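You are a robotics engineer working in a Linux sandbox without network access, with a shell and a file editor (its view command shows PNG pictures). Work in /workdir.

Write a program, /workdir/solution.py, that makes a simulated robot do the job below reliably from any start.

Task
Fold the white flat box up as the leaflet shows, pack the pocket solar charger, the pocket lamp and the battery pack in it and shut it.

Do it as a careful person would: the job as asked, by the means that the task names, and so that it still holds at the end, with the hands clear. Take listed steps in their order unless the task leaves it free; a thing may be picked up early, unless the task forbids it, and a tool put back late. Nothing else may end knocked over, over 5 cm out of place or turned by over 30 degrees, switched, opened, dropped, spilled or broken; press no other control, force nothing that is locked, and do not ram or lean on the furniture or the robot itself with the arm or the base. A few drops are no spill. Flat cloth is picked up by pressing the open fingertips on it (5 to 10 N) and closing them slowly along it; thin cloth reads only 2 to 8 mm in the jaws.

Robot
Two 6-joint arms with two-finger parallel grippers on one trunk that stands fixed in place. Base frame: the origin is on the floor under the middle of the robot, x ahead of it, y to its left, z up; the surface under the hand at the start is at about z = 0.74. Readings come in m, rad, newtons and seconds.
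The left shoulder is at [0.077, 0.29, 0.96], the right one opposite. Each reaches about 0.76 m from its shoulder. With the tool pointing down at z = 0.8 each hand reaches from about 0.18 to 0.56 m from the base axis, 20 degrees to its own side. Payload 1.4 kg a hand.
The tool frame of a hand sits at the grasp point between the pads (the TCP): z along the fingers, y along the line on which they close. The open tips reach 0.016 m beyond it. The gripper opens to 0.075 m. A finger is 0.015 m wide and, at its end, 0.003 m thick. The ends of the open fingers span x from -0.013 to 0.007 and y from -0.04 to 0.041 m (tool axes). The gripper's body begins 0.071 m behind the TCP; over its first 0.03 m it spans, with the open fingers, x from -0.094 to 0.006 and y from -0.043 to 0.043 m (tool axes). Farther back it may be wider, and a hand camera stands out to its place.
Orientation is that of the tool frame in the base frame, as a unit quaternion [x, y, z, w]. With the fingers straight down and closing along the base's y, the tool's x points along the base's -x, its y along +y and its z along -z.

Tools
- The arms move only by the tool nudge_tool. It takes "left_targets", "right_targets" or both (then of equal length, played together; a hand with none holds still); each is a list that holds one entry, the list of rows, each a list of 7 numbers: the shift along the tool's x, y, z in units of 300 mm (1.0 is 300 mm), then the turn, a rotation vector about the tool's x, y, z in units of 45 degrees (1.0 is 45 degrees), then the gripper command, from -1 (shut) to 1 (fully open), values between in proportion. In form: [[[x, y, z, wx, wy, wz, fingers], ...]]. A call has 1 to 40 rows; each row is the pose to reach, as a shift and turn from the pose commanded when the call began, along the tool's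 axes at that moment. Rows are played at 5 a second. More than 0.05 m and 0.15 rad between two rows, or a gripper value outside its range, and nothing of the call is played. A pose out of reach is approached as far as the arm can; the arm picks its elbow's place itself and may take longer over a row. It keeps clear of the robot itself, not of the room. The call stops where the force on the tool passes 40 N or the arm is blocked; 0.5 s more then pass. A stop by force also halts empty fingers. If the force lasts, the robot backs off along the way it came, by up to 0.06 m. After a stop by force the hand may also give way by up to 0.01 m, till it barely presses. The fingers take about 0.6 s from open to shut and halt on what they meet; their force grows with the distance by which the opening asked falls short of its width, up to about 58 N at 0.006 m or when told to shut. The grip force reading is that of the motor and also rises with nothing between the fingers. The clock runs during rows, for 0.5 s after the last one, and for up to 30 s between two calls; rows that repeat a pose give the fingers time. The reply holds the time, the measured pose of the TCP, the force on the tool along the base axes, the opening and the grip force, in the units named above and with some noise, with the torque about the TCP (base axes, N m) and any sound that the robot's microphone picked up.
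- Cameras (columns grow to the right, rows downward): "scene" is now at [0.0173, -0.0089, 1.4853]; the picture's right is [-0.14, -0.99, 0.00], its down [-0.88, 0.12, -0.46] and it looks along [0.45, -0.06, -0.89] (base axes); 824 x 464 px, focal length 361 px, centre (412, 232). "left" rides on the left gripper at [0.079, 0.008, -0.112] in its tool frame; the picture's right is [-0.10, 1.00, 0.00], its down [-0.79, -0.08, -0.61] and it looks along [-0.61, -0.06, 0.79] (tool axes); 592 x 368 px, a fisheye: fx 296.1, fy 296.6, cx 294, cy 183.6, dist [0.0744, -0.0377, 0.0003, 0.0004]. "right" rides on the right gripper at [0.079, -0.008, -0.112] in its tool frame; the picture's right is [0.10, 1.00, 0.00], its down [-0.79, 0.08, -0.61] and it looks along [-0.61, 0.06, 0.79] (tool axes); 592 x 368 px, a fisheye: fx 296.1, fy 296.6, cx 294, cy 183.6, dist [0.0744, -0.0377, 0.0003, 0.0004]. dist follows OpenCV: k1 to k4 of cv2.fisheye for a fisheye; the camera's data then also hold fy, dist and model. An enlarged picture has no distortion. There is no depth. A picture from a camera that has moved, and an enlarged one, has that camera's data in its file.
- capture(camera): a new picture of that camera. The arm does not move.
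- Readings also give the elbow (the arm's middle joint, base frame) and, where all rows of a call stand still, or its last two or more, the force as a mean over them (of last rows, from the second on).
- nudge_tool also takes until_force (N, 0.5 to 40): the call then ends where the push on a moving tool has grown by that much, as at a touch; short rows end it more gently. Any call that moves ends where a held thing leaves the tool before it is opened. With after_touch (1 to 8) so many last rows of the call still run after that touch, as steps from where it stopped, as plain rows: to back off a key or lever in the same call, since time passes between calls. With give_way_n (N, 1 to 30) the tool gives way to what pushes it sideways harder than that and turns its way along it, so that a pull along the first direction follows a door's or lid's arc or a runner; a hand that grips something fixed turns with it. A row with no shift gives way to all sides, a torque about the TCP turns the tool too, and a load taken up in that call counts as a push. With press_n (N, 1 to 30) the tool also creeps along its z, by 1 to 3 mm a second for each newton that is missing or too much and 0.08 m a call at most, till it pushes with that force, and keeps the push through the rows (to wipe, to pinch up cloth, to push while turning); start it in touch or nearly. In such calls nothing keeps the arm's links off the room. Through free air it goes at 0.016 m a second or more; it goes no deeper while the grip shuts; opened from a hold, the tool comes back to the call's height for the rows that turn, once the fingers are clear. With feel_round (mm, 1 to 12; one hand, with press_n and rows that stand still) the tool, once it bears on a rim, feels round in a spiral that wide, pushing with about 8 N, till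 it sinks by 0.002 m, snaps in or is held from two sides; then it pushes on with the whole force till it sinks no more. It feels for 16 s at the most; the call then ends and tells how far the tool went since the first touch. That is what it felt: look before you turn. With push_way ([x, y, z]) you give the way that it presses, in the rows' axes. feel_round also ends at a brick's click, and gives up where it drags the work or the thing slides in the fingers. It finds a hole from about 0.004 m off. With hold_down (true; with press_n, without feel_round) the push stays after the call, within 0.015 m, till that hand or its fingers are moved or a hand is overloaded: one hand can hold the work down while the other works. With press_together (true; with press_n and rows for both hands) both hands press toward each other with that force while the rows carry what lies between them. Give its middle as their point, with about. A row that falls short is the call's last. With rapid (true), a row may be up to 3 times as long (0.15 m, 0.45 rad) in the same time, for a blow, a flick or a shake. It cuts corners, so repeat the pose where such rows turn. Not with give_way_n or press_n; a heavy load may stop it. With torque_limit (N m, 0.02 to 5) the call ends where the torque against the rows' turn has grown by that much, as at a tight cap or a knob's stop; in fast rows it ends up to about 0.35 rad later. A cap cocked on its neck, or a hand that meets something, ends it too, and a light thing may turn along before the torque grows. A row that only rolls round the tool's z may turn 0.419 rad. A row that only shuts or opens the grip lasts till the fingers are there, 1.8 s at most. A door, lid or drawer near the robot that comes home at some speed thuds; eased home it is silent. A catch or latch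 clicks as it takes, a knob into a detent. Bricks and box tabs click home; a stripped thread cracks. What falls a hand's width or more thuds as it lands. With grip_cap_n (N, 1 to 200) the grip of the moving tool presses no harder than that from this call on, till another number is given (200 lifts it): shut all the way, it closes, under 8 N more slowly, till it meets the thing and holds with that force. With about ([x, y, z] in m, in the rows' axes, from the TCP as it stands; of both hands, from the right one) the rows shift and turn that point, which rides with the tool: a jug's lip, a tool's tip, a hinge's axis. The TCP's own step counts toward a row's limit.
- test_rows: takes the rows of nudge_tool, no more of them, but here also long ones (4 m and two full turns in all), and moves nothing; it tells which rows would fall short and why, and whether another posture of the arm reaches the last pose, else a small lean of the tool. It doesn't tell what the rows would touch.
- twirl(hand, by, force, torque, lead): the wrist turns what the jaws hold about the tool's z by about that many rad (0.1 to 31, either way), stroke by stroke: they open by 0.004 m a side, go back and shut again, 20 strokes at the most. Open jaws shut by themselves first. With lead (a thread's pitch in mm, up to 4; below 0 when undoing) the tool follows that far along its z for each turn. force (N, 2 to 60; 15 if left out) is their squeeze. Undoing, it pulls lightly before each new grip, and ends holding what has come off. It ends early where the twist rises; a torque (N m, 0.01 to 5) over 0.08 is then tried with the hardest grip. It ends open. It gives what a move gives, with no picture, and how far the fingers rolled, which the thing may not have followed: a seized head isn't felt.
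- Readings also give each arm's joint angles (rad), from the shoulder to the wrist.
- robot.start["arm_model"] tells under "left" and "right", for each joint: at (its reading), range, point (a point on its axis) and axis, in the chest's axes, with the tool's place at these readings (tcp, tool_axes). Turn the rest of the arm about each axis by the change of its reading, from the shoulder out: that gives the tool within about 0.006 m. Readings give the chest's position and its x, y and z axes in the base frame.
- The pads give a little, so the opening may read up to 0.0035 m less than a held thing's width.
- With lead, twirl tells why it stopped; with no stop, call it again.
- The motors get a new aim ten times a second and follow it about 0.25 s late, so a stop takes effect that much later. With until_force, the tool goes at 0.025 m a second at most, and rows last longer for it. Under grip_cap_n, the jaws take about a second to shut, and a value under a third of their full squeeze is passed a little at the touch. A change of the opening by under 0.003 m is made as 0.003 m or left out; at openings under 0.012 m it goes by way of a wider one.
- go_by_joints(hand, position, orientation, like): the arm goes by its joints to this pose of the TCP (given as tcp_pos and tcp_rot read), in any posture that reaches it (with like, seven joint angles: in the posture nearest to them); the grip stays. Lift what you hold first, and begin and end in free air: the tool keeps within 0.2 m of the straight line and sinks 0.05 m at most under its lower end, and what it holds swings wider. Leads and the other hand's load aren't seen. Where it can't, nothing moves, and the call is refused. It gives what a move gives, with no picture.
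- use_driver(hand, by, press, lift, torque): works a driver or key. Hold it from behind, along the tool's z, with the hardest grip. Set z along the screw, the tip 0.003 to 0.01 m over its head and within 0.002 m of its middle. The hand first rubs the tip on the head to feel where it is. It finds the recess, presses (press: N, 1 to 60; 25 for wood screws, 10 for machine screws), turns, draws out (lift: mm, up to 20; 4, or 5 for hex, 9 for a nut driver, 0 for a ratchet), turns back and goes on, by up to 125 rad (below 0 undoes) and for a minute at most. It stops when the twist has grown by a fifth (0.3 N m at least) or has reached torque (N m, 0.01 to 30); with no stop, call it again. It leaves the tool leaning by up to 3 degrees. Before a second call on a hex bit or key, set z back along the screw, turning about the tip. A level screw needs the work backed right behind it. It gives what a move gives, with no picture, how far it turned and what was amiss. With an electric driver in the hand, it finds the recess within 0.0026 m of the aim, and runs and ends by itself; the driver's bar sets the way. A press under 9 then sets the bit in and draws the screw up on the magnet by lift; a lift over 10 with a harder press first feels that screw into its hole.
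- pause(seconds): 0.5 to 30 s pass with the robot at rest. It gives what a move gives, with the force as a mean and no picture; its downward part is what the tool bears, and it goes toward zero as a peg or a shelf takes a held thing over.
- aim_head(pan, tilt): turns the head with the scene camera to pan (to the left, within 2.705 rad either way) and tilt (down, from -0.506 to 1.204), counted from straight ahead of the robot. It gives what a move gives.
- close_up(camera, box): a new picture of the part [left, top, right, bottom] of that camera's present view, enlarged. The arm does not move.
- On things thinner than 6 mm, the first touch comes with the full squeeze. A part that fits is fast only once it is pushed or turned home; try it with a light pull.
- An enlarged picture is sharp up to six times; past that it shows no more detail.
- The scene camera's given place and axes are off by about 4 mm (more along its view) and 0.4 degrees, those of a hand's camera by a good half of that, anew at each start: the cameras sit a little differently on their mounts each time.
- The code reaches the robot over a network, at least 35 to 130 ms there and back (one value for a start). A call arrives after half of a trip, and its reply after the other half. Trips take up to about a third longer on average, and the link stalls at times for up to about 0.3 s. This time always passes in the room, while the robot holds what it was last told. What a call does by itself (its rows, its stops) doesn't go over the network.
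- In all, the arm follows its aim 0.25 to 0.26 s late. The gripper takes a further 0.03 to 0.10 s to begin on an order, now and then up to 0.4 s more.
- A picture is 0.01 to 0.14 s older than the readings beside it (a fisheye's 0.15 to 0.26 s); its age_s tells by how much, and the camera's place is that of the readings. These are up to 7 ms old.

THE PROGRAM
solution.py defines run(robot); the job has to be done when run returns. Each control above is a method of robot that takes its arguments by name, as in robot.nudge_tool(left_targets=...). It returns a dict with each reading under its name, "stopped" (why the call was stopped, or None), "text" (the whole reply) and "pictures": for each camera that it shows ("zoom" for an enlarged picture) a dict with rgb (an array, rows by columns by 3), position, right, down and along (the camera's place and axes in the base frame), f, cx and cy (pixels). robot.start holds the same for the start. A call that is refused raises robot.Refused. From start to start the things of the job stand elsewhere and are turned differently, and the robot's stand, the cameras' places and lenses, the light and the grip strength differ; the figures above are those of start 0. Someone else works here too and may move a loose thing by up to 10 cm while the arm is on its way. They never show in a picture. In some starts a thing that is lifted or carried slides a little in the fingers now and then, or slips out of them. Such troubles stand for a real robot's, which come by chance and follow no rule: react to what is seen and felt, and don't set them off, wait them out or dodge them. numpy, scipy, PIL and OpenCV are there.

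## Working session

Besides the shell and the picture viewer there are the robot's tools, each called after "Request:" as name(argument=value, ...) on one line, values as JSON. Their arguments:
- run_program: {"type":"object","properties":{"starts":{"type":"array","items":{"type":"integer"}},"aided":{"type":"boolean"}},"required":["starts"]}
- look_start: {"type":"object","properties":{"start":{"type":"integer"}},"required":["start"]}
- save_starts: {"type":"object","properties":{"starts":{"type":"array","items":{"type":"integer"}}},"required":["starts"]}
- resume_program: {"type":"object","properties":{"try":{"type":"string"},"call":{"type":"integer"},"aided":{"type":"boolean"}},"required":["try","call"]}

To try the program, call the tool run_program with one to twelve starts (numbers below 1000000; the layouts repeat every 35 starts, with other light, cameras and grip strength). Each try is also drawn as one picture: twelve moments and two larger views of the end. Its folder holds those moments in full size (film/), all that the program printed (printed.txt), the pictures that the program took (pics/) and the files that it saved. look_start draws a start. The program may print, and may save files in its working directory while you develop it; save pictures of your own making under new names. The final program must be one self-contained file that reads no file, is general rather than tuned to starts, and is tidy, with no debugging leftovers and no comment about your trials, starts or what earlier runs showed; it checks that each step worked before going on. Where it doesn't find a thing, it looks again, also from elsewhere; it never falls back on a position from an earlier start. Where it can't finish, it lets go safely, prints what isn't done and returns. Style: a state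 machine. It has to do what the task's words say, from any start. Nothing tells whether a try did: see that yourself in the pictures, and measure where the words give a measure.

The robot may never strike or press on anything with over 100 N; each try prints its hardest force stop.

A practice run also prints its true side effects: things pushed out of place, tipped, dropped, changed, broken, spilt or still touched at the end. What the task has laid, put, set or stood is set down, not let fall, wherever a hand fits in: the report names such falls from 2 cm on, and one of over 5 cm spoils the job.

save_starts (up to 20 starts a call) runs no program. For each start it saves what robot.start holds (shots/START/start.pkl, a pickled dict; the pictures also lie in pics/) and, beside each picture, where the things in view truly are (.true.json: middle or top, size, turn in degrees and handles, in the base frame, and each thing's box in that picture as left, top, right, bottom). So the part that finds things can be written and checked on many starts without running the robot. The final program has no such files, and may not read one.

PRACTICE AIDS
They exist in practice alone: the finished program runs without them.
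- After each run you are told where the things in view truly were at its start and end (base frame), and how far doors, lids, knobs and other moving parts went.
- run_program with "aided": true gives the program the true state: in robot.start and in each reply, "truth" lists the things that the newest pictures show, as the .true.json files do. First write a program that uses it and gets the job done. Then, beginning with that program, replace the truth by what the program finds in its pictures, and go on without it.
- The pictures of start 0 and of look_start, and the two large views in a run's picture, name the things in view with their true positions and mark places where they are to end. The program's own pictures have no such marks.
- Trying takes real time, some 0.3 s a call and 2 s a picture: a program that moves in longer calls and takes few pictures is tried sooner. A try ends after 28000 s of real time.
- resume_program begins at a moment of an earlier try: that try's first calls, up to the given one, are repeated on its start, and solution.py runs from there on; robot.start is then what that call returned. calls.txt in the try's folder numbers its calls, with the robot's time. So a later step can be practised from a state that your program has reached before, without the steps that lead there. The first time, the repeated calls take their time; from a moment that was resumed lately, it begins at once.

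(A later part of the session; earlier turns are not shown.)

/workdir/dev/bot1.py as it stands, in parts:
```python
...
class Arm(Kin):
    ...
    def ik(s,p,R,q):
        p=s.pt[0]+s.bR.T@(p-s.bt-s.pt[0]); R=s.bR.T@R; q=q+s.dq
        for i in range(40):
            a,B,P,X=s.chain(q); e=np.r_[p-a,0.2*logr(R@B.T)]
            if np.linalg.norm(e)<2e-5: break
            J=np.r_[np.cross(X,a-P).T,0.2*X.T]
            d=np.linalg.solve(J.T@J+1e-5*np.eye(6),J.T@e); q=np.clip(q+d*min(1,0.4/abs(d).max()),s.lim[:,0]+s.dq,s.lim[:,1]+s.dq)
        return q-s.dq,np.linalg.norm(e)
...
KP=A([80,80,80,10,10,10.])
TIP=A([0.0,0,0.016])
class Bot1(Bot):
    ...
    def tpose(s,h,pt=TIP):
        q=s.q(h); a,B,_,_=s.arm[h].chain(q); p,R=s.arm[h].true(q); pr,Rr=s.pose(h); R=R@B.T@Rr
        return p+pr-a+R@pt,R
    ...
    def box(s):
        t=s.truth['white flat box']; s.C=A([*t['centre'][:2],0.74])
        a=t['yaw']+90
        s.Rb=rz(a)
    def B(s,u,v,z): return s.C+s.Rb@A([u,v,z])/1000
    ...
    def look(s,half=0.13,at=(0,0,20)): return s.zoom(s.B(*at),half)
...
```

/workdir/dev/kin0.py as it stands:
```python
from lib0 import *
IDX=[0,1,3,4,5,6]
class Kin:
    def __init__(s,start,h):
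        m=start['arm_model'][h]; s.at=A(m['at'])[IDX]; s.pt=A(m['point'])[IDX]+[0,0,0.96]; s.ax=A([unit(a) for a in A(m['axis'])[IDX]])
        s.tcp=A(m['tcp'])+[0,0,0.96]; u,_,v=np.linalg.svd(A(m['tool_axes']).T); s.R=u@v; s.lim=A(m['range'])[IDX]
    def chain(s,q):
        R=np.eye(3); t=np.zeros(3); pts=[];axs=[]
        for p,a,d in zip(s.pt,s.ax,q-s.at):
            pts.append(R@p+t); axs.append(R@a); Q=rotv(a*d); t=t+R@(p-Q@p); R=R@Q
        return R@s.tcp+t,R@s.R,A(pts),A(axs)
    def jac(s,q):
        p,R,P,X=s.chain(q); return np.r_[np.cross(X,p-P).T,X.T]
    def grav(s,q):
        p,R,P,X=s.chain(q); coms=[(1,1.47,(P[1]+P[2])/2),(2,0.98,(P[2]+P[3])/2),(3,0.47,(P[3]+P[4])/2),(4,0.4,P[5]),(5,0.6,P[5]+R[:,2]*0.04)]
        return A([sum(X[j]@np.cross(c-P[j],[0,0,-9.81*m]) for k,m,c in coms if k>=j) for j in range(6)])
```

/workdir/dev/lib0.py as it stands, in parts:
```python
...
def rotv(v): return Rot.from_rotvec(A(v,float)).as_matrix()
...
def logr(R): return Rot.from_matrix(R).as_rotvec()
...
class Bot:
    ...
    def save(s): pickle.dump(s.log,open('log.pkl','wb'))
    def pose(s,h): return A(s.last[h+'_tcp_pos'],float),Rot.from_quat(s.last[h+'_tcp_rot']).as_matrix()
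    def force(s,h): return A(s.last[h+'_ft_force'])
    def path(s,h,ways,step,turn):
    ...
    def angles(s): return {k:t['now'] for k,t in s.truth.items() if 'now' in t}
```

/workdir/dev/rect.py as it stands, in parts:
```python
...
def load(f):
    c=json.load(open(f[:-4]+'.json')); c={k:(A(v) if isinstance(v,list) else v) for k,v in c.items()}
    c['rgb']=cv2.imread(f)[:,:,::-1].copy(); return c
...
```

View /workdir/start0/pics/000_scene.png

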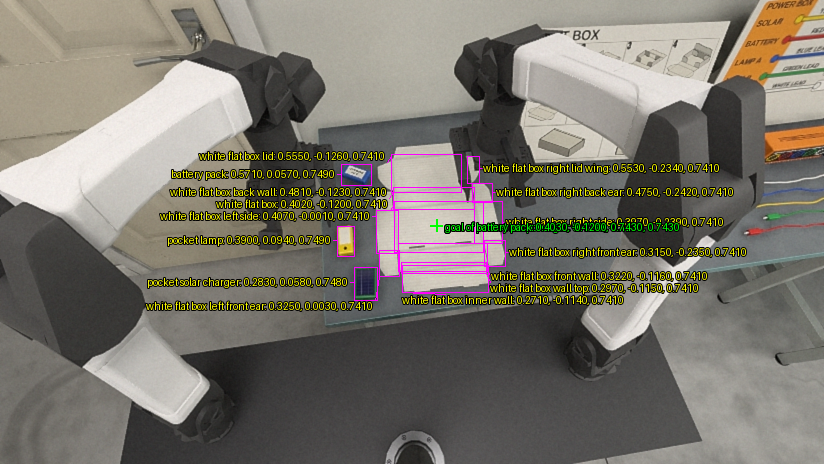

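```bash
cd /workdir; ls runs/003_start0/pics runs/004_start0/pics runs/013_start63/pics; cat runs/013_start63/printed.txt | tail -30; cat dev/mont.py; cat shots/28/pics/000_scene.true.json | head -c 3000
```

```text
runs/003_start0/pics:
000_left.json
000_left.png
000_right.json
000_right.png
000_scene.json
000_scene.png
002_scene.json
002_scene.png
003_zoom.json
003_zoom.png
004_zoom.json
004_zoom.png

runs/004_start0/pics:
000_left.json
000_left.png
000_right.json
000_right.png
000_scene.json
000_scene.png
002_zoom.json
002_zoom.png
003_zoom.json
003_zoom.png
004_zoom.json
004_zoom.png
005_zoom.json
005_zoom.png
006_zoom.json
006_zoom.png
007_zoom.json
007_zoom.png
010_zoom.json
010_zoom.png
012_zoom.json
012_zoom.png
015_zoom.json
015_zoom.png
019_zoom.json
019_zoom.png
021_zoom.json
021_zoom.png
022_right.json
022_right.png

runs/013_start63/pics:
000_left.json
000_left.png
000_right.json
000_right.png
000_scene.json
000_scene.png
004_zoom.json
004_zoom.png
020_zoom.json
020_zoom.png
y5 14 -135.2,-2.0(H17,S-3.9) -0.0 | -135.5,-0.8(H14,S0.2) 0.6 | -135.5,2.6(H14,S2.5) 5.2 | -135.1,5.2(H14,S1.9) 8.4 | -134.3,8.1(H13,S3.3) 12.3 | -133.5,11.2(H13,S4.0) 15.9 | -132.1,14.6(H14,S3.3) 21.1 | -128.4,22.2(H14,S3.4) 31.8 | -89.9,30.5(H0,S-0.2) 12.6 | -62.1,35.4(H-0,S0.3) 12.6 | -59.7,35.0(H1,S-0.6) 12.6 | -60.7,33.9(H1,S-0.6) 12.6
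  off 12.6
under r tip [  -1.  -122.7   24.2] aim [   0. -120.   22.] F [-0.6 -5.9  0.7] [47.2] box [0. 0. 1.] -90.0 0
in r tip [  -1.7 -105.9   28.7] aim [   0. -110.   28.] F [-1.9 -2.7 -0.1] [73.2] box [0. 0. 1.] -90.0 0
off 34.4
in r tip [ -1.2 -96.6  28.1] aim [   0. -100.   28.] F [ 2.1 -4.8 -2.1] [91.0] box [0. 0. 1.] -90.0 0
off 43.5
in r tip [ -1.8 -80.6  31.1] aim [  0. -90.  28.] F [-0.9 -2.4 -0.3] [117.6] box [0. 0. 1.] -90.0 0
off 58.0
in r tip [ -2.5 -73.4  30.3] aim [  0. -80.  28.] F [ 0.6 -3.5 -0.3] [128.1] box [0. 0. 1.] -90.0 0
off 64.1
in r tip [ -1.6 -65.5  30.4] aim [  0. -70.  28.] F [-1.8 -3.4  0.9] [135.6] box [0. 0. 1.] -90.0 0
off 69.6
import sys,glob
from PIL import Image, ImageDraw
# usage: mont.py out cols width files...
out,cols,w=sys.argv[1],int(sys.argv[2]),int(sys.argv[3]); fs=sys.argv[4:]
ims=[Image.open(f).convert('RGB') for f in fs]
h=int(w*464/824); rows=(len(ims)+cols-1)//cols
M=Image.new('RGB',(w*cols,h*rows))
for k,(f,im) in enumerate(zip(fs,ims)):
    s=min(w/im.width,h/im.height); im=im.resize((int(im.width*s),int(im.height*s)),Image.LANCZOS)
    ImageDraw.Draw(im).text((3,3),f.split('/')[-1][:-4],fill=(255,255,0))
    M.paste(im,((k%cols)*w,(k//cols)*h))
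M.save(out)
{"time_s": 0.0, "things": [{"name": "white flat box", "centre": [0.378, -0.088, 0.741], "size": [0.193, 0.113, 0.003], "yaw": -90.0, "tilt": 0, "foot_top_z": [0.74, 0.743], "box": [370, 203, 448, 254]}, {"name": "pocket solar charger", "centre": [0.356, 0.105, 0.748], "size": [0.048, 0.07, 0.016], "yaw": 56.0, "tilt": 0, "foot_top_z": [0.74, 0.756], "box": [323, 234, 352, 264]}, {"name": "white flat box inside", "top": [0.38, -0.088, 0.743], "size": [0.166, 0.076], "yaw": -90.0}, {"name": "pocket lamp", "centre": [0.453, 0.107, 0.749], "size": [0.034, 0.07, 0.018], "yaw": -126.0, "tilt": 0, "foot_top_z": [0.74, 0.758], "box": [321, 204, 344, 230]}, {"name": "battery pack", "centre": [0.548, 0.113, 0.749], "size": [0.038, 0.069, 0.019], "yaw": -26.0, "tilt": 0, "foot_top_z": [0.74, 0.759], "box": [313, 180, 340, 197]}, {"name": "white flat box front wall", "centre": [0.299, -0.088, 0.741], "moves": "turns", "axis": [0.0, 1.0, 0.0], "pivot": [0.322, -0.088, 0.741], "now": -0.0, "shut_open": [90.0, 0.0], "box": [377, 239, 453, 270]}, {"name": "white flat box wall top", "centre": [0.273, -0.088, 0.741], "moves": "turns", "axis": [0.0, 1.0, 0.0], "pivot": [0.277, -0.088, 0.741], "now": -0.0, "shut_open": [90.0, 0.0], "box": [381, 255, 452, 272]}, {"name": "white flat box inner wall", "centre": [0.248, -0.088, 0.741], "handles": [[0.234, -0.088, 0.741]], "moves": "turns", "axis": [0.0, 1.0, 0.0], "pivot": [0.27, -0.088, 0.741], "now": -0.0, "shut_open": [90.0, 0.0], "box": [381, 257, 456, 288]}, {"name": "white flat box right front ear", "centre": [0.296, -0.207, 0.741], "handles": [[0.274, -0.203, 0.741]], "moves": "turns", "axis": [0.0, 1.0, 0.0], "pivot": [0.325, -0.208, 0.741], "now": -0.0, "shut_open": [90.0, 0.0], "box": [449, 235, 468, 258]}, {"name": "white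 flat box right side", "centre": [0.378, -0.208, 0.741], "moves": "turns", "axis": [-1.0, 0.0, 0.0], "pivot": [0.378, -0.185, 0.741], "now": 0.0, "shut_open": [90.0, 0.0], "box": [438, 201, 464, 238]}, {"name": "white flat box back wall", "centre": [0.458, -0.088, 0.741], "moves": "turns", "axis": [0.0, -1.0, 0.0], "pivot": [0.435, -0.088, 0.741], "now": -0.0, "shut_open": [90.0, 0.0], "box": [367, 190, 437, 216]}, {"name": "white flat box left front ear", "centre": [0.297, 0.031, 0.741], "handles": [[0.274, 0.021, 0.741]], "moves": "turns", "axis": [0.0, 1.0, 0.0], "pivot": [0.325, 0.031, 0.741], "now": -0.0, "shut_open": [90.0, 0.0], "box": [360, 253, 379, 277]}, {"name": "white flat box left side", "centre": [0.378, 0.031, 0.741], "moves": "turns", "axis": [1.0, 0.0, 0.0], "pivot": [0.378, 0.008, 0.741], "now": 0.0, "shut_open": [90.0, 0.0], "box": [354, 217, 376, 257]}, {"name": "white flat box right back ear", "centre": [0.457, -0.207, 0.741], "handles": [[0.476, -0.203, 0.741]], "moves": "turns", "axis": [0.0, -1.0, 0.0], "pivot": [0.431, -0.208, 0.741], "now": 0.0, "shut_open": [90.0, 0.0], "box": [435, 190, 445, 204]}, {"name": "white flat box left back ear", "centre": [0.457, 0.03, 0
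```

```bash
cd /workdir; python3 dev/mont.py pics/a.png 2 824 runs/003_start0/pics/003_zoom.png runs/003_start0/pics/004_zoom.png; cat shots/28/pics/000_scene.true.json | tail -c 2500
```

```text
41], "moves": "turns", "axis": [0.0, 1.0, 0.0], "pivot": [0.322, -0.088, 0.741], "now": -0.0, "shut_open": [90.0, 0.0], "box": [377, 239, 453, 270]}, {"name": "white flat box wall top", "centre": [0.273, -0.088, 0.741], "moves": "turns", "axis": [0.0, 1.0, 0.0], "pivot": [0.277, -0.088, 0.741], "now": -0.0, "shut_open": [90.0, 0.0], "box": [381, 255, 452, 272]}, {"name": "white flat box inner wall", "centre": [0.248, -0.088, 0.741], "handles": [[0.234, -0.088, 0.741]], "moves": "turns", "axis": [0.0, 1.0, 0.0], "pivot": [0.27, -0.088, 0.741], "now": -0.0, "shut_open": [90.0, 0.0], "box": [381, 257, 456, 288]}, {"name": "white flat box right front ear", "centre": [0.296, -0.207, 0.741], "handles": [[0.274, -0.203, 0.741]], "moves": "turns", "axis": [0.0, 1.0, 0.0], "pivot": [0.325, -0.208, 0.741], "now": -0.0, "shut_open": [90.0, 0.0], "box": [449, 235, 468, 258]}, {"name": "white flat box right side", "centre": [0.378, -0.208, 0.741], "moves": "turns", "axis": [-1.0, 0.0, 0.0], "pivot": [0.378, -0.185, 0.741], "now": 0.0, "shut_open": [90.0, 0.0], "box": [438, 201, 464, 238]}, {"name": "white flat box back wall", "centre": [0.458, -0.088, 0.741], "moves": "turns", "axis": [0.0, -1.0, 0.0], "pivot": [0.435, -0.088, 0.741], "now": -0.0, "shut_open": [90.0, 0.0], "box": [367, 190, 437, 216]}, {"name": "white flat box left front ear", "centre": [0.297, 0.031, 0.741], "handles": [[0.274, 0.021, 0.741]], "moves": "turns", "axis": [0.0, 1.0, 0.0], "pivot": [0.325, 0.031, 0.741], "now": -0.0, "shut_open": [90.0, 0.0], "box": [360, 253, 379, 277]}, {"name": "white flat box left side",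 "centre": [0.378, 0.031, 0.741], "moves": "turns", "axis": [1.0, 0.0, 0.0], "pivot": [0.378, 0.008, 0.741], "now": 0.0, "shut_open": [90.0, 0.0], "box": [354, 217, 376, 257]}, {"name": "white flat box right back ear", "centre": [0.457, -0.207, 0.741], "handles": [[0.476, -0.203, 0.741]], "moves": "turns", "axis": [0.0, -1.0, 0.0], "pivot": [0.431, -0.208, 0.741], "now": 0.0, "shut_open": [90.0, 0.0], "box": [435, 190, 445, 204]}, {"name": "white flat box left back ear", "centre": [0.457, 0.03, 0.741], "handles": [[0.476, 0.021, 0.741]], "moves": "turns", "axis": [0.0, -1.0, 0.0], "pivot": [0.432, 0.031, 0.741], "now": 0.0, "shut_open": [90.0, 0.0], "box": [353, 202, 369, 220]}, {"name": "white flat box lid", "centre": [0.532, -0.088, 0.741], "moves": "turns", "axis": [0.0, -1.0, 0.0], "pivot": [0.48, -0.088, 0.741], "now": -0.0, "shut_open": [90.0, 0.0], "box": [363, 169, 432, 202]}]}
```

View /workdir/pics/a.png

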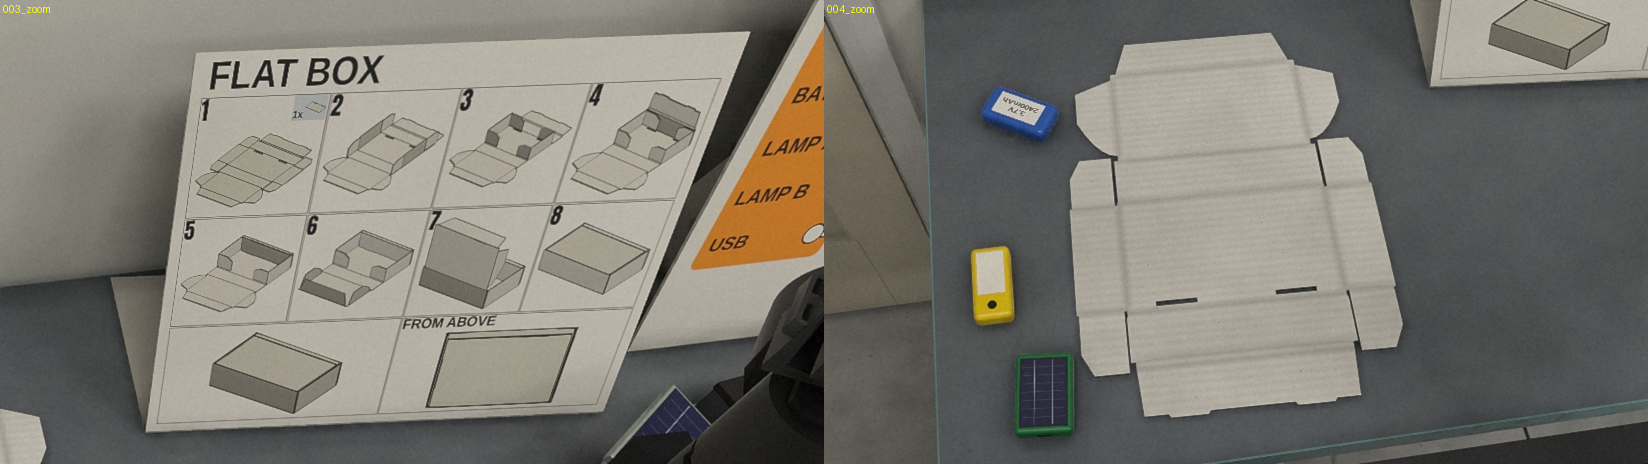

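```bash
cd /workdir; cat > dev/fric.py <<'E'
import sys,glob; sys.path.insert(0,'/workdir/dev')
from bot1 import *
st=pickle.load(open('shots/28/start.pkl','rb'))
print({k:np.round(A(v),3).tolist() for k,v in st['arm_model']['right'].items()})
for h in ('left','right'):
    K=Arm(st,h); K.dq*=0; K.bt*=0; K.bR=np.eye(3)
    rows=[]
    for f in sorted(glob.glob('runs/*/log.pkl')):
        L=pickle.load(open(f,'rb')); qp=None
        for d in L:
            if h+'_joint angles' not in d: continue
            q=A(d[h+'_joint angles'])[IDX]; p,R=d['cmd'][h]
            qc,e=K.ik(p,R,q); qm,e2=K.ik(A(d[h+'_tcp_pos']),Rot.from_quat(d[h+'_tcp_rot']).as_matrix(),q)
            if qp is not None and not d.get('stopped') and e<1e-3 and d[h+'_tcp_pos'][2]>0.79 and np.abs(qc-qp).max()>0.02: rows.append(np.r_[qc-qm,qc-qp,qm-q,d[h+'_ft_force']])
            qp=qc
    X=A(rows); print(h,len(X))
    for j in range(6):
        e=X[:,j]*1000; d=X[:,6+j]
        print(j,'up',np.round(np.percentile(e[d>0.03],[10,50,90]),1) if (d>0.03).any() else None,'down',np.round(np.percentile(e[d<-0.03],[10,50,90]),1) if (d<-0.03).any() else None,'read',np.round(X[:,12+j].mean()*1000,1),np.round(X[:,12+j].std()*1000,1))
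E
python3 dev/fric.py
```

```text
Traceback (most recent call last):
numpy._core._exceptions._UFuncOutputCastingError: Cannot cast ufunc 'multiply' output from dtype('float64') to dtype('bool') with casting rule 'same_kind'

During handling of the above exception, another exception occurred:

Traceback (most recent call last):
  File "/workdir/dev/fric.py", line 4, in <module>
    print({k:np.round(A(v),3).tolist() for k,v in st['arm_model']['right'].items()})
             ~~~~~~~~^^^^^^^^
numpy._core._exceptions._UFuncOutputCastingError: Cannot cast ufunc 'multiply' output from dtype('float64') to dtype('bool') with casting rule 'same_kind'
```

```bash
cd /workdir; sed -i "s/^print({k:np.round.*/print(st['arm_model']['right'])/" dev/fric.py; python3 dev/fric.py
```

```text
{'at': [0.54926, 0.29095, 0.0, 1.60186, 1.24808, 1.56451, 0.54891], 'range': [[-2.58309, 3.01942], [-1.53589, 2.05949], [0.0, 0.0], [0.03491, 3.05433], [-1.53589, 1.53589], [0.03491, 3.10669], [-2.05949, 2.05949]], 'point': [[0.06, -0.3, -0.0409], [0.077, -0.2895, 0.0], [0.077, -0.2895, 0.0], [0.1416, -0.25, 0.2529], [0.3561, -0.1188, 0.2323], [0.3898, -0.0982, 0.1583], [0.356, -0.1186, 0.123]], 'axis': [[0.0, 0.0, 1.0], [-0.522, 0.8529, 0.0], [0.0, 0.0, 0.0], [-0.522, 0.8529, 0.0], [-0.522, 0.8529, 0.0], [-0.8529, -0.522, -0.0008], [-0.0026, 0.0058, -1.0]], 'slides': [False, False, False, False, False, False, False], 'tcp': [0.3117, -0.1178, -0.0079], 'tool_axes': [[-1.0, -0.0002, 0.0026], [-0.0002, 1.0, 0.0058], [-0.0026, 0.0058, -1.0]]}
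left 11
0 up [-1.3 -0.5  1.2] down [-8.9 -3.7 -2. ] read 0.1 0.8
1 up [4.9 6.4 7. ] down [-7.7 -6.4 -5.6] read -0.0 0.7
2 up [1.2 2.4 5.7] down [-3.  -2.8 -1.9] read -0.5 1.5
3 up None down [-4.2 -4.2 -4.2] read 0.6 1.8
4 up None down None read 0.1 0.8
5 up [-0.9 -0.   1.8] down [-9.6 -4.6 -3.3] read 0.0 0.8
right 35
0 up [  3.4 135.5 177.7] down [ -1.    1.3 126.5] read -0.3 0.6
1 up [  0.1   4.8 148.7] down [-11.2   0.9  59.9] read 0.0 0.9
2 up [ -3.    5.9 209.9] down [125.4 214.8 221.6] read -0.3 1.2
3 up [-8.3  2.7  5.3] down [-10.4  -6.4   0.7] read 0.6 1.3
4 up [  1.2 151.  181.7] down [ -6.   -1.5 144.7] read 0.1 1.3
5 up [  1.3  82.8 130.8] down [-4.  -1.8 72.5] read -0.5 1.0
```

```bash
cd /workdir; cat > dev/e11.py <<'E'
import sys; sys.path.insert(0,'/workdir/dev')
from bot1 import *
def run(robot):
    b=Bot1(robot); rng=np.random.default_rng(1); K=b.arm; out={h:[] for h in K}
    for k in K.values(): k.dq*=0; k.bt*=0; k.bR=np.eye(3)
    q0={h:K[h].ik(A([0.33,0.2*s,0.88]),DOWN,b.q(h))[0] for h,s in (('left',1),('right',-1))}
    b.go(**{h:[K[h].chain(q0[h])[:2]] for h in K}); qp=dict(q0)
    for i in range(36):
        amp=0.1 if i<24 else 0.012
        qc={h:(q0[h] if i<24 else qp[h])+rng.uniform(-amp,amp,6)*A([1,1,1,2,2,2]) for h in K}
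        b.go(**{h:[K[h].chain(qc[h])[:2]] for h in K},step=0.02)
        for h in K:
            qm=K[h].ik(*b.pose(h),b.q(h))[0]; out[h].append(np.r_[qc[h]-qm,qc[h]-qp[h],b.force(h)])
        qp=qc
    for h in K:
        X=A(out[h]); s=''
        for j in range(6):
            e=X[:24,j]*1000; d=X[:24,6+j]; s+=' | %.1f±%.1f %.1f±%.1f'%(e[d>0.02].mean(),e[d>0.02].std(),e[d<-0.02].mean(),e[d<-0.02].std())
        print(h,s,'F',X[:,12:].std(0).round(1))
    pickle.dump(out,open('fric.pkl','wb')); print(b.last['clock'])
E
cp dev/e11.py solution.py
```

```text
(no output)
```

Request:
run_program(starts=[63,40,41], aided=true)

```text
start 63: the program ran to its end; ended at 44 s after 37 calls; force stops 0; side effects: none; picture: runs/014_start63/film.png
truly, at the start (base frame, m): white flat box middle [0.378, -0.088, 0.741], turned -90.0 degrees; pocket solar charger middle [0.356, 0.105, 0.748], turned 56.0 degrees; white flat box inside top [0.38, -0.088, 0.743], turned -90.0 degrees; pocket lamp middle [0.453, 0.107, 0.749], turned -126.0 degrees; battery pack middle [0.548, 0.113, 0.749], turned -26.0 degrees; white flat box front wall middle [0.299, -0.088, 0.741], turned to -0.0 degrees (shut 90.0, open 0.0); white flat box wall top middle [0.273, -0.088, 0.741], turned to -0.0 degrees (shut 90.0, open 0.0); white flat box inner wall middle [0.248, -0.088, 0.741], turned to -0.0 degrees (shut 90.0, open 0.0); white flat box right front ear middle [0.297, -0.207, 0.741], turned to -0.0 degrees (shut 90.0, open 0.0); white flat box right side middle [0.378, -0.207, 0.741], turned to 0.0 degrees (shut 90.0, open 0.0); white flat box left front ear middle [0.297, 0.031, 0.741], turned to -0.0 degrees (shut 90.0, open 0.0); white flat box back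 wall middle [0.458, -0.088, 0.741], turned to -0.0 degrees (shut 90.0, open 0.0); white flat box left side middle [0.378, 0.031, 0.741], turned to 0.0 degrees (shut 90.0, open 0.0); white flat box right back ear middle [0.457, -0.207, 0.741], turned to 0.0 degrees (shut 90.0, open 0.0); white flat box left back ear middle [0.457, 0.031, 0.741], turned to 0.0 degrees (shut 90.0, open 0.0); white flat box lid middle [0.532, -0.088, 0.741], turned to -0.0 degrees (shut 90.0, open 0.0)
truly, at the end (base frame, m): white flat box middle [0.378, -0.088, 0.741], turned -90.0 degrees; pocket solar charger middle [0.356, 0.105, 0.748], turned 56.0 degrees; white flat box inside top [0.38, -0.088, 0.743], turned -90.0 degrees; pocket lamp middle [0.453, 0.107, 0.749], turned -126.0 degrees; battery pack middle [0.548, 0.113, 0.749], turned -26.0 degrees; white flat box right front ear middle [0.297, -0.207, 0.741], turned to -0.0 degrees (shut 90.0, open 0.0); white flat box right side middle [0.378, -0.207, 0.741], turned to 0.0 degrees (shut 90.0, open 0.0); white flat box left side middle [0.378, 0.031, 0.741], turned to 0.0 degrees (shut 90.0, open 0.0); white flat box right back ear middle [0.457, -0.207, 0.741], turned to 0.0 degrees (shut 90.0, open 0.0); white flat box front wall middle [0.299, -0.088, 0.741], turned to -0.0 degrees (shut 90.0, open 0.0); white flat box wall top middle [0.273, -0.088, 0.741], turned to -0.0 degrees (shut 90.0, open 0.0); white flat box left front ear middle [0.297, 0.031, 0.741], turned to -0.0 degrees (shut 90.0, open 0.0); white flat box inner wall middle [0.248, -0.088, 0.741], turned to -0.0 degrees (shut 90.0, open 0.0); white flat box left back ear middle [0.457, 0.031, 0.741], turned to 0.0 degrees (shut 90.0, open 0.0); white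 flat box back wall middle [0.458, -0.088, 0.741], turned to -0.0 degrees (shut 90.0, open 0.0); white flat box right lid wing middle [0.534, -0.196, 0.741], turned to 0.0 degrees (shut 90.0, open 0.0)
truly, parts that move: white flat box front wall turns from 90 (shut) to 0 (open) degrees: -0 at the start, -0 to -0 on the way, -0 at the end; white flat box wall top turns from 90 (shut) to 0 (open) degrees: -0 at the start, -0 to -0 on the way, -0 at the end; white flat box inner wall turns from 90 (shut) to 0 (open) degrees: -0 at the start, -0 to -0 on the way, -0 at the end; white flat box right front ear turns from 90 (shut) to 0 (open) degrees: -0 at the start, -0 to -0 on the way, -0 at the end; white flat box right side turns from 90 (shut) to 0 (open) degrees: 0 at the start, 0 to 0 on the way, 0 at the end; white flat box left front ear turns from 90 (shut) to 0 (open) degrees: -0 at the start, -0 to -0 on the way, -0 at the end; white flat box back wall turns from 90 (shut) to 0 (open) degrees: -0 at the start, -0 to -0 on the way, -0 at the end; white flat box left side turns from 90 (shut) to 0 (open) degrees: 0 at the start, 0 to 0 on the way, 0 at the end
left  | 2.7±2.4 -4.6±2.7 | 3.9±3.0 -6.5±2.9 | 4.1±4.9 -2.3±2.1 | 1.9±1.6 -4.3±2.7 | 5.4±2.5 -2.8±2.0 | 3.3±3.1 -2.8±2.6 F [1.5 0.6 0.5]
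right  | 5.3±2.6 -0.2±2.3 | 4.7±3.1 -6.0±3.0 | 1.4±4.6 -3.5±3.5 | 1.6±3.0 -2.9±4.3 | 6.3±1.9 -4.2±1.2 | 4.8±3.0 -2.9±2.4 F [0.9 0.7 0.6]
44.3

start 40: the program ran to its end; ended at 47 s after 37 calls; force stops 0; side effects: none; picture: runs/014_start40/film.png
truly, at the start (base frame, m): white flat box middle [0.46, -0.093, 0.741], turned -85.0 degrees; pocket solar charger middle [0.33, 0.19, 0.748], turned 44.0 degrees; white flat box inside top [0.461, -0.093, 0.743], turned -85.0 degrees; pocket lamp middle [0.472, 0.13, 0.749], turned -44.0 degrees; battery pack middle [0.594, 0.134, 0.749], turned 31.0 degrees; white flat box inner wall middle [0.33, -0.104, 0.741], turned to -0.0 degrees (shut 90.0, open 0.0); white flat box wall top middle [0.355, -0.102, 0.741], turned to -0.0 degrees (shut 90.0, open 0.0); white flat box front wall middle [0.381, -0.1, 0.741], turned to -0.0 degrees (shut 90.0, open 0.0); white flat box left front ear middle [0.369, 0.019, 0.741], turned to -0.0 degrees (shut 90.0, open 0.0); white flat box right front ear middle [0.388, -0.218, 0.741], turned to 0.0 degrees (shut 90.0, open 0.0); white flat box left side middle [0.45, 0.025, 0.741], turned to 0.0 degrees (shut 90.0, open 0.0); white flat box left back ear middle [0.529, 0.031, 0.741], turned to 0.0 degrees (shut 90.0, open 0.0); white flat box right side middle [0.469, -0.212, 0.741], turned to -0.0 degrees (shut 90.0, open 0.0); white flat box back wall middle [0.539, -0.087, 0.741], turned to 0.0 degrees (shut 90.0, open 0.0); white flat box left lid wing middle [0.607, 0.027, 0.741], turned to 0.0 degrees (shut 90.0, open 0.0); white flat box right back ear middle [0.548, -0.206, 0.741], turned to 0.0 degrees (shut 90.0, open 0.0)
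truly, at the end (base frame, m): white flat box middle [0.46, -0.093, 0.741], turned -85.0 degrees; pocket solar charger middle [0.33, 0.19, 0.748], turned 44.0 degrees; white flat box inside top [0.461, -0.093, 0.743], turned -85.0 degrees; pocket lamp middle [0.472, 0.13, 0.749], turned -44.0 degrees; battery pack middle [0.594, 0.134, 0.749], turned 31.0 degrees; white flat box right front ear middle [0.388, -0.218, 0.741], turned to 0.0 degrees (shut 90.0, open 0.0); white flat box inner wall middle [0.33, -0.104, 0.741], turned to -0.0 degrees (shut 90.0, open 0.0); white flat box wall top middle [0.355, -0.102, 0.741], turned to -0.0 degrees (shut 90.0, open 0.0); white flat box front wall middle [0.381, -0.1, 0.741], turned to -0.0 degrees (shut 90.0, open 0.0); white flat box left front ear middle [0.369, 0.019, 0.741], turned to -0.0 degrees (shut 90.0, open 0.0); white flat box right side middle [0.469, -0.212, 0.741], turned to -0.0 degrees (shut 90.0, open 0.0); white flat box left side middle [0.45, 0.025, 0.741], turned to 0.0 degrees (shut 90.0, open 0.0); white flat box left back ear middle [0.529, 0.031, 0.741], turned to 0.0 degrees (shut 90.0, open 0.0); white flat box right back ear middle [0.548, -0.206, 0.741], turned to 0.0 degrees (shut 90.0, open 0.0); white flat box back wall middle [0.539, -0.087, 0.741], turned to 0.0 degrees (shut 90.0, open 0.0); white flat box left lid wing middle [0.607, 0.027, 0.741], turned to 0.0 degrees (shut 90.0, open 0.0)
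truly, parts that move: white flat box inner wall turns from 90 (shut) to 0 (open) degrees: -0 at the start, -0 to -0 on the way, -0 at the end; white flat box wall top turns from 90 (shut) to 0 (open) degrees: -0 at the start, -0 to -0 on the way, -0 at the end; white flat box front wall turns from 90 (shut) to 0 (open) degrees: -0 at the start, -0 to -0 on the way, -0 at the end; white flat box left front ear turns from 90 (shut) to 0 (open) degrees: -0 at the start, -0 to -0 on the way, -0 at the end; white flat box right front ear turns from 90 (shut) to 0 (open) degrees: 0 at the start, 0 to 0 on the way, 0 at the end; white flat box left side turns from 90 (shut) to 0 (open) degrees: 0 at the start, 0 to 0 on the way, 0 at the end; white flat box left back ear turns from 90 (shut) to 0 (open) degrees: 0 at the start, 0 to 0 on the way, 0 at the end; white flat box right side turns from 90 (shut) to 0 (open) degrees: -0 at the start, -0 to -0 on the way, -0 at the end
left  | 2.6±3.1 -5.3±2.5 | 4.1±4.3 -3.7±3.0 | 3.3±6.6 -1.6±5.5 | 5.0±3.8 -5.3±3.7 | 3.8±1.6 -3.2±2.0 | 4.0±3.8 -0.8±4.0 F [1.2 0.5 0.5]
right  | 6.3±4.0 -1.9±1.8 | 7.6±3.0 -5.4±4.9 | 5.2±5.7 -1.1±4.7 | -3.9±4.5 -3.8±5.1 | 2.7±2.8 -5.2±2.0 | 4.1±2.9 -4.6±4.1 F [1.2 0.5 0.6]
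47.2

start 41: the program ran to its end; ended at 48 s after 37 calls; force stops 0; side effects: none; picture: runs/014_start41/film.png
truly, at the start (base frame, m): white flat box middle [0.385, -0.059, 0.741], turned 170.0 degrees; pocket solar charger middle [0.288, 0.149, 0.748], turned -147.0 degrees; white flat box inside top [0.384, -0.061, 0.743], turned 170.0 degrees; pocket lamp middle [0.398, 0.201, 0.749], turned 79.0 degrees; battery pack middle [0.577, 0.139, 0.749], turned -142.0 degrees; white flat box right side middle [0.267, -0.039, 0.741], turned to 0.0 degrees (shut 90.0, open 0.0); white flat box back wall middle [0.371, -0.137, 0.741], turned to -0.0 degrees (shut 90.0, open 0.0); white flat box right back ear middle [0.254, -0.116, 0.741], turned to 0.0 degrees (shut 90.0, open 0.0); white flat box front wall middle [0.398, 0.019, 0.741], turned to -0.0 degrees (shut 90.0, open 0.0); white flat box right front ear middle [0.281, 0.042, 0.741], turned to -0.0 degrees (shut 90.0, open 0.0); white flat box wall top middle [0.403, 0.045, 0.741], turned to -0.0 degrees (shut 90.0, open 0.0); white flat box lid middle [0.358, -0.21, 0.741], turned to -0.0 degrees (shut 90.0, open 0.0); white flat box right lid wing middle [0.251, -0.194, 0.741], turned to 0.0 degrees (shut 90.0, open 0.0); white flat box inner wall middle [0.407, 0.07, 0.741], turned to -0.0 degrees (shut 90.0, open 0.0); white flat box left side middle [0.502, -0.079, 0.741], turned to 0.0 degrees (shut 90.0, open 0.0); white flat box left back ear middle [0.488, -0.157, 0.741], turned to 0.0 degrees (shut 90.0, open 0.0)
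truly, at the end (base frame, m): white flat box middle [0.385, -0.059, 0.741], turned 170.0 degrees; pocket solar charger middle [0.288, 0.149, 0.748], turned -147.0 degrees; white flat box inside top [0.384, -0.061, 0.743], turned 170.0 degrees; pocket lamp middle [0.398, 0.201, 0.749], turned 79.0 degrees; battery pack middle [0.577, 0.139, 0.749], turned -142.0 degrees; white flat box lid middle [0.358, -0.21, 0.741], turned to -0.0 degrees (shut 90.0, open 0.0); white flat box lid flap middle [0.346, -0.279, 0.741], turned to 0.0 degrees (shut 90.0, open 0.0); white flat box right lid wing middle [0.251, -0.194, 0.741], turned to 0.0 degrees (shut 90.0, open 0.0); white flat box back wall middle [0.371, -0.137, 0.741], turned to -0.0 degrees (shut 90.0, open 0.0); white flat box inner wall middle [0.407, 0.07, 0.741], turned to -0.0 degrees (shut 90.0, open 0.0); white flat box wall top middle [0.403, 0.045, 0.741], turned to -0.0 degrees (shut 90.0, open 0.0); white flat box right back ear middle [0.254, -0.116, 0.741], turned to 0.0 degrees (shut 90.0, open 0.0); white flat box left lid wing middle [0.465, -0.231, 0.741], turned to 0.0 degrees (shut 90.0, open 0.0); white flat box front wall middle [0.398, 0.019, 0.741], turned to -0.0 degrees (shut 90.0, open 0.0); white flat box right front ear middle [0.281, 0.042, 0.741], turned to -0.0 degrees (shut 90.0, open 0.0); white flat box left back ear middle [0.488, -0.157, 0.741], turned to 0.0 degrees (shut 90.0, open 0.0)
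truly, parts that move: white flat box right side turns from 90 (shut) to 0 (open) degrees: 0 at the start, 0 to 0 on the way, 0 at the end; white flat box back wall turns from 90 (shut) to 0 (open) degrees: -0 at the start, -0 to -0 on the way, -0 at the end; white flat box right back ear turns from 90 (shut) to 0 (open) degrees: 0 at the start, 0 to 0 on the way, 0 at the end; white flat box front wall turns from 90 (shut) to 0 (open) degrees: -0 at the start, -0 to -0 on the way, -0 at the end; white flat box right front ear turns from 90 (shut) to 0 (open) degrees: -0 at the start, -0 to -0 on the way, -0 at the end; white flat box wall top turns from 90 (shut) to 0 (open) degrees: -0 at the start, -0 to -0 on the way, -0 at the end; white flat box lid turns from 90 (shut) to 0 (open) degrees: -0 at the start, -0 to -0 on the way, -0 at the end; white flat box right lid wing turns from 90 (shut) to 0 (open) degrees: 0 at the start, 0 to 0 on the way, 0 at the end
left  | 0.7±1.6 -5.3±2.4 | 3.9±2.0 -6.2±3.7 | 4.7±2.6 -1.8±2.2 | 3.8±2.8 -5.3±2.6 | 2.9±1.9 -4.2±1.5 | 3.5±2.2 -4.1±2.4 F [1.2 0.6 0.6]
right  | 0.8±2.2 -2.8±1.2 | 5.7±2.4 -3.7±2.4 | 4.8±1.1 -2.7±1.8 | 0.4±2.3 -6.8±2.1 | 2.2±2.2 -5.5±1.9 | 2.4±2.9 -4.5±2.5 F [1.  0.6 0.5]
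48.0
```

```bash
cd /workdir; cat > dev/bot2.py <<'E'
import sys; sys.path.insert(0,'/workdir/dev')
from bot1 import *
FR=A([3.5,5,3,3.5,4,3.5])/1000
SHORT={'right side':'rs','left side':'ls','right front ear':'rfe','left front ear':'lfe','right back ear':'rbe','left back ear':'lbe','front wall':'fw','wall top':'wt','inner wall':'iw','back wall':'bw','lid':'lid','right lid wing':'rw','left lid wing':'lw','lid flap':'fl'}
class Counting:
    def __init__(s,r,n): s.r=r; s.n=n; s.start=r.start; s.Refused=r.Refused
    def __getattr__(s,k):
        f=getattr(s.r,k)
        def g(**kw): s.n+=1; return f(**kw)
        return g
class Bot2(Bot1):
    KEEP=('cmd','grip','aim','F','scene','truth','C','Rb','qa','dirn')
    def __init__(s,robot,ck=None):
        Bot1.__init__(s,Counting(robot,0)); s.qa={h:s.q(h) for h in s.arm}; s.dirn={h:np.zeros(6) for h in s.arm}
        if ck:
            d=pickle.load(open('/workdir/dev/ck/%s.pkl'%ck,'rb')); s.r.n=d.pop('n'); s.__dict__.update(d)
        else: s.box()
    def ck(s,name):
        os.makedirs('ck',exist_ok=True); pickle.dump({**{k:getattr(s,k) for k in s.KEEP},'n':s.r.n},open('ck/%s.pkl'%name,'wb')); print('CK',name,'call',s.r.n)
    def mv(s,left=None,right=None,step=0.035,turn=0.12,**kw):
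        W={}
        for h,ways in (('left',left),('right',right)):
            if not ways: continue
            p,R=s.aim[h]; g=s.grip[h]; q=s.qa[h]; out=[]; worst=0; F=s.F[h]
            for w in ways:
                p2=p if w[0] is None else A(w[0],float); R2=R if w[1] is None else w[1]; g=w[2] if len(w)>2 and w[2] is not None else g
                F2=A(w[3],float) if len(w)>3 else np.zeros(3)
                v=logr(R.T@R2); n=max(1,int(np.ceil(max(np.linalg.norm(p2-p)/step,np.linalg.norm(v)/turn,np.linalg.norm(F2-F)/5)-1e-9)))
                for k in range(1,n+1):
                    Rk=R@rotv(v*k/n); q0=q; q,e=s.arm[h].ik(p+(p2-p)*k/n-Rk@TIP,Rk,q); worst=max(worst,e)
                    s.dirn[h]=np.clip(s.dirn[h]+(q-q0)/FR,-1,1)
                    a,Ra,P,X=s.arm[h].chain(q); tau=np.cross(X,a+Ra@TIP-P)@(F+(F2-F)*k/n)
                    out.append((*s.arm[h].chain(q+tau/KP+FR*s.dirn[h])[:2],g))
                p,R,F=p2,R2,F2
            s.F[h]=F; s.qa[h]=q
            if worst>0.001: print('REACH',h,kw.get('tag',''),round(worst,4),q)
            s.aim[h]=(p,R); W[h]=out
        r=s.go(**W,step=0.049,turn=0.149,**kw)
        if r['stopped']:
            for h in s.arm: s.aim[h]=s.tpose(h); s.F[h]=np.zeros(3); s.cmd[h]=s.pose(h); s.qa[h]=s.q(h)
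        for l in r['text'].split('\n'):
            if any(k in l.lower() for k in('click','sound','thud','short','clear')): print('  TEXT',l[:300])
        return r
    def ang(s,*keys):
        a={SHORT[k]:v for k,v in s.angles().items() if k in SHORT}
        return ' '.join('%s %.0f'%(k,a[k]) for k in (keys or a) if k in a)
    def rep(s,h,tag='',*keys):
        p,R=s.tpose(h); t=s.truth['white flat box']; f=lambda v:'(%.0f %.0f %.0f)'%tuple(v)
        d=s.Rb.T@(A(t['centre'])-s.C)*1000
        mvd='' if abs(d[:2]).max()<1.5 and not t['tilt'] else 'box %s %s %s'%(f(d),t['yaw'],t['tilt'])
        print(tag,f(s.Rb.T@(p-s.C)*1000),'F',f(-s.Rb.T@s.force(h)),s.ang(*keys),mvd)
    def M(s,left=None,right=None,**kw):
        cv=lambda ws:ws and [(None if w[0] is None else s.B(*w[0]),None if w[1] is None else s.Rb@w[1],*w[2:3],*([s.Rb@A(w[3],float)] if len(w)>3 else [])) for w in ws]
        return s.mv(cv(left),cv(right),**kw)
    def H(s,h,ways,**kw): return s.M(**{h:ways},**kw)
def G(w): return 2*w/75-1
E
cat > dev/e12.py <<'E'
import sys; sys.path.insert(0,'/workdir/dev')
from bot2 import *
def run(robot):
    b=Bot2(robot)
    Rh=rx(-25)@rz(-90)@DOWN; R=rx(5)@DOWN
    b.M(left=[((0,30,80),Rh,1),((0,30,15),Rh)],right=[((0,-152,120),R,-1),((0,-152,12),R)])
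    b.M(left=[((0,30,3),Rh),((0,30,3),Rh,1,[0,-3,-24])],step=0.004); b.look()
    push=15
    b.M(right=[((0,-152,-1),R,-1,[0,0,-2]),((0,-143,-1),R,-1,[0,1,-3]),((0,-141,-1),R,-1,[0,5,-4]),((0,-139,-1),R,-1,[0,push,-3])],step=0.004)
    for a in (3,7,11,15,20,25,30,35,40,45,50):
        t=np.radians(a); F=push*A([0,np.cos(t),-np.sin(t)])+(1+min(a/15,1)*2.5)*A([0,np.sin(t),np.cos(t)])
        b.M(right=[((0,-94-45*np.cos(t),-1.5+45*np.sin(t)),R,-1,F)]); b.rep('right',a,'rs')
    b.M(right=[(None,R),((0,-160,25),R)]); b.rep('right','off','rs')
    R=rx(40)@DOWN
    b.M(right=[((0,-165,30),R,-1),((0,-155,10),R)]); b.M(right=[((0,-150,2),R),((0,-135,2),R),((0,-125,18),R,-1,[0,3,3])],step=0.006); b.rep('right','under','rs')
    def arc(a,f=4,r=33):
        t=np.radians(a); n=A([0,np.sin(t),np.cos(t)]); return (A([0,-96.5-r*np.cos(t),1.5+r*np.sin(t)])-n*3.5,R,-1,n*f)
    b.M(right=[arc(a) for a in (60,75,90)],step=0.01); b.ck('side90')
    for a in (150,160,170,180):
        b.M(right=[arc(x) for x in range(90,a+1,10)],step=0.01); b.rep('right',a,'rs')
        if a==170: b.look(0.1,(0,-80,10))
        b.M(right=[arc(x,0) for x in range(a,59,-20)]+[((0,-140,30),R)],step=0.015); b.rep('right','off','rs','rfe','rbe')
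    b.look()
    b.save()
E
cp dev/e12.py solution.py
```

```text
(no output)
```

Request:
run_program(starts=[63], aided=true)

```text
start 63: the program ran to its end; ended at 45 s after 29 calls; force stops 0; side effects: pk box is still touched; picture: runs/015_start63/film.png
truly, at the start (base frame, m): white flat box middle [0.378, -0.088, 0.741], turned -90.0 degrees; pocket solar charger middle [0.356, 0.105, 0.748], turned 56.0 degrees; white flat box inside top [0.38, -0.088, 0.743], turned -90.0 degrees; pocket lamp middle [0.453, 0.107, 0.749], turned -126.0 degrees; battery pack middle [0.548, 0.113, 0.749], turned -26.0 degrees; white flat box front wall middle [0.299, -0.088, 0.741], turned to -0.0 degrees (shut 90.0, open 0.0); white flat box wall top middle [0.273, -0.088, 0.741], turned to -0.0 degrees (shut 90.0, open 0.0); white flat box inner wall middle [0.248, -0.088, 0.741], turned to -0.0 degrees (shut 90.0, open 0.0); white flat box right front ear middle [0.297, -0.207, 0.741], turned to -0.0 degrees (shut 90.0, open 0.0); white flat box right side middle [0.378, -0.207, 0.741], turned to 0.0 degrees (shut 90.0, open 0.0); white flat box left front ear middle [0.297, 0.031, 0.741], turned to -0.0 degrees (shut 90.0, open 0.0); white flat box back wall middle [0.458, -0.088, 0.741], turned to -0.0 degrees (shut 90.0, open 0.0); white flat box left side middle [0.378, 0.031, 0.741], turned to 0.0 degrees (shut 90.0, open 0.0); white flat box right back ear middle [0.457, -0.207, 0.741], turned to 0.0 degrees (shut 90.0, open 0.0); white flat box left back ear middle [0.457, 0.031, 0.741], turned to 0.0 degrees (shut 90.0, open 0.0); white flat box lid middle [0.532, -0.088, 0.741], turned to -0.0 degrees (shut 90.0, open 0.0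)
truly, at the end (base frame, m): white flat box middle [0.378, -0.088, 0.741], turned -90.0 degrees; pocket solar charger middle [0.356, 0.105, 0.748], turned 56.0 degrees; white flat box inside top [0.38, -0.088, 0.743], turned -90.0 degrees; pocket lamp middle [0.453, 0.107, 0.749], turned -126.0 degrees; battery pack middle [0.548, 0.113, 0.749], turned -26.0 degrees; white flat box right side middle [0.378, -0.188, 0.764], turned to 81.2 degrees (shut 90.0, open 0.0); white flat box left side middle [0.378, 0.032, 0.741], turned to 0.1 degrees (shut 90.0, open 0.0); white flat box front wall middle [0.299, -0.088, 0.742], turned to 0.0 degrees (shut 90.0, open 0.0); white flat box back wall middle [0.458, -0.088, 0.741], turned to 0.1 degrees (shut 90.0, open 0.0); white flat box right front ear middle [0.297, -0.191, 0.763], turned to -6.6 degrees (shut 90.0, open 0.0); white flat box right back ear middle [0.457, -0.19, 0.763], turned to -6.6 degrees (shut 90.0, open 0.0); white flat box wall top middle [0.273, -0.088, 0.742], turned to -0.0 degrees (shut 90.0, open 0.0); white flat box left front ear middle [0.297, 0.031, 0.742], turned to 0.0 degrees (shut 90.0, open 0.0); white flat box left back ear middle [0.457, 0.031, 0.742], turned to 0.1 degrees (shut 90.0, open 0.0); white flat box inner wall middle [0.248, -0.088, 0.742], turned to -0.0 degrees (shut 90.0, open 0.0); white flat box lid middle [0.532, -0.088, 0.742], turned to -0.0 degrees (shut 90.0, open 0.0)
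truly, parts that move: white flat box front wall turns from 90 (shut) to 0 (open) degrees: -0 at the start, -0 to -0 on the way, 0 at the end; white flat box wall top turns from 90 (shut) to 0 (open) degrees: -0 at the start, -0 to -0 on the way, -0 at the end; white flat box inner wall turns from 90 (shut) to 0 (open) degrees: -0 at the start, -0 to -0 on the way, -0 at the end; white flat box right front ear turns from 90 (shut) to 0 (open) degrees: -0 at the start, -19.3 to -0 on the way, -6.6 at the end; white flat box right side turns from 90 (shut) to 0 (open) degrees: 0 at the start, 0 to 143.9 on the way, 81.2 at the end; white flat box left front ear turns from 90 (shut) to 0 (open) degrees: -0 at the start, -0 to -0 on the way, 0 at the end; white flat box back wall turns from 90 (shut) to 0 (open) degrees: -0 at the start, -0 to 0.1 on the way, 0.1 at the end; white flat box left side turns from 90 (shut) to 0 (open) degrees: 0 at the start, 0 to 0.1 on the way, 0.1 at the end
3 (-1 -137 1) F (1 15 1) rs 3 
7 (-1 -137 4) F (-1 15 0) rs 6 
11 (-0 -136 7) F (-1 13 2) rs 11 
15 (-1 -136 9) F (1 16 -1) rs 14 
20 (-1 -136 10) F (-1 14 1) rs 15 
25 (-1 -135 12) F (0 15 -0) rs 18 
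30 (-1 -134 15) F (2 14 -2) rs 22 
35 (-1 -133 18) F (0 14 -2) rs 26 
40 (-1 -132 21) F (-1 12 -2) rs 30 
45 (-1 -130 23) F (-0 13 -4) rs 34 
50 (-1 -129 24) F (1 12 -5) rs 36 
off (-1 -160 24) F (-1 1 1) rs 13 
under (-2 -125 23) F (-1 6 0) rs 44 
CK side90 call 19
150 (-1 -71 24) F (-1 4 -5) rs 136 
off (-2 -140 31) F (-1 0 -0) rs 70 rfe -1 rbe -1 
160 (-1 -67 25) F (0 3 -7) rs 139 
off (-1 -140 30) F (1 -1 -1) rs 74 rfe -1 rbe -1 
170 (-3 -66 23) F (2 3 -8) rs 141 
off (-1 -140 30) F (-0 -0 0) rs 78 rfe -2 rbe -2 
180 (-2 -66 21) F (2 6 -12) rs 144 
off (-1 -141 31) F (1 -1 1) rs 81 rfe -7 rbe -7
```

```bash
cd /workdir; mkdir -p dev/ck; cp runs/015_start63/ck/* dev/ck/; ls runs/015_start63/pics/*zoom.png; python3 dev/mont.py pics/a.png 2 700 $(ls runs/015_start63/pics/*zoom.png | tail -2); head -25 runs/015_start63/calls.txt | cut -c1-100 | tail -9
```

```text
runs/015_start63/pics/004_zoom.png
runs/015_start63/pics/031_zoom.png
runs/015_start63/pics/037_zoom.png
17 21.1 s nudge_tool
18 23.4 s nudge_tool
19 24.9 s nudge_tool
20 26.8 s nudge_tool
21 28.8 s nudge_tool
22 31.7 s nudge_tool
23 33.9 s nudge_tool
24 37.0 s nudge_tool
25 37.1 s close_up
```

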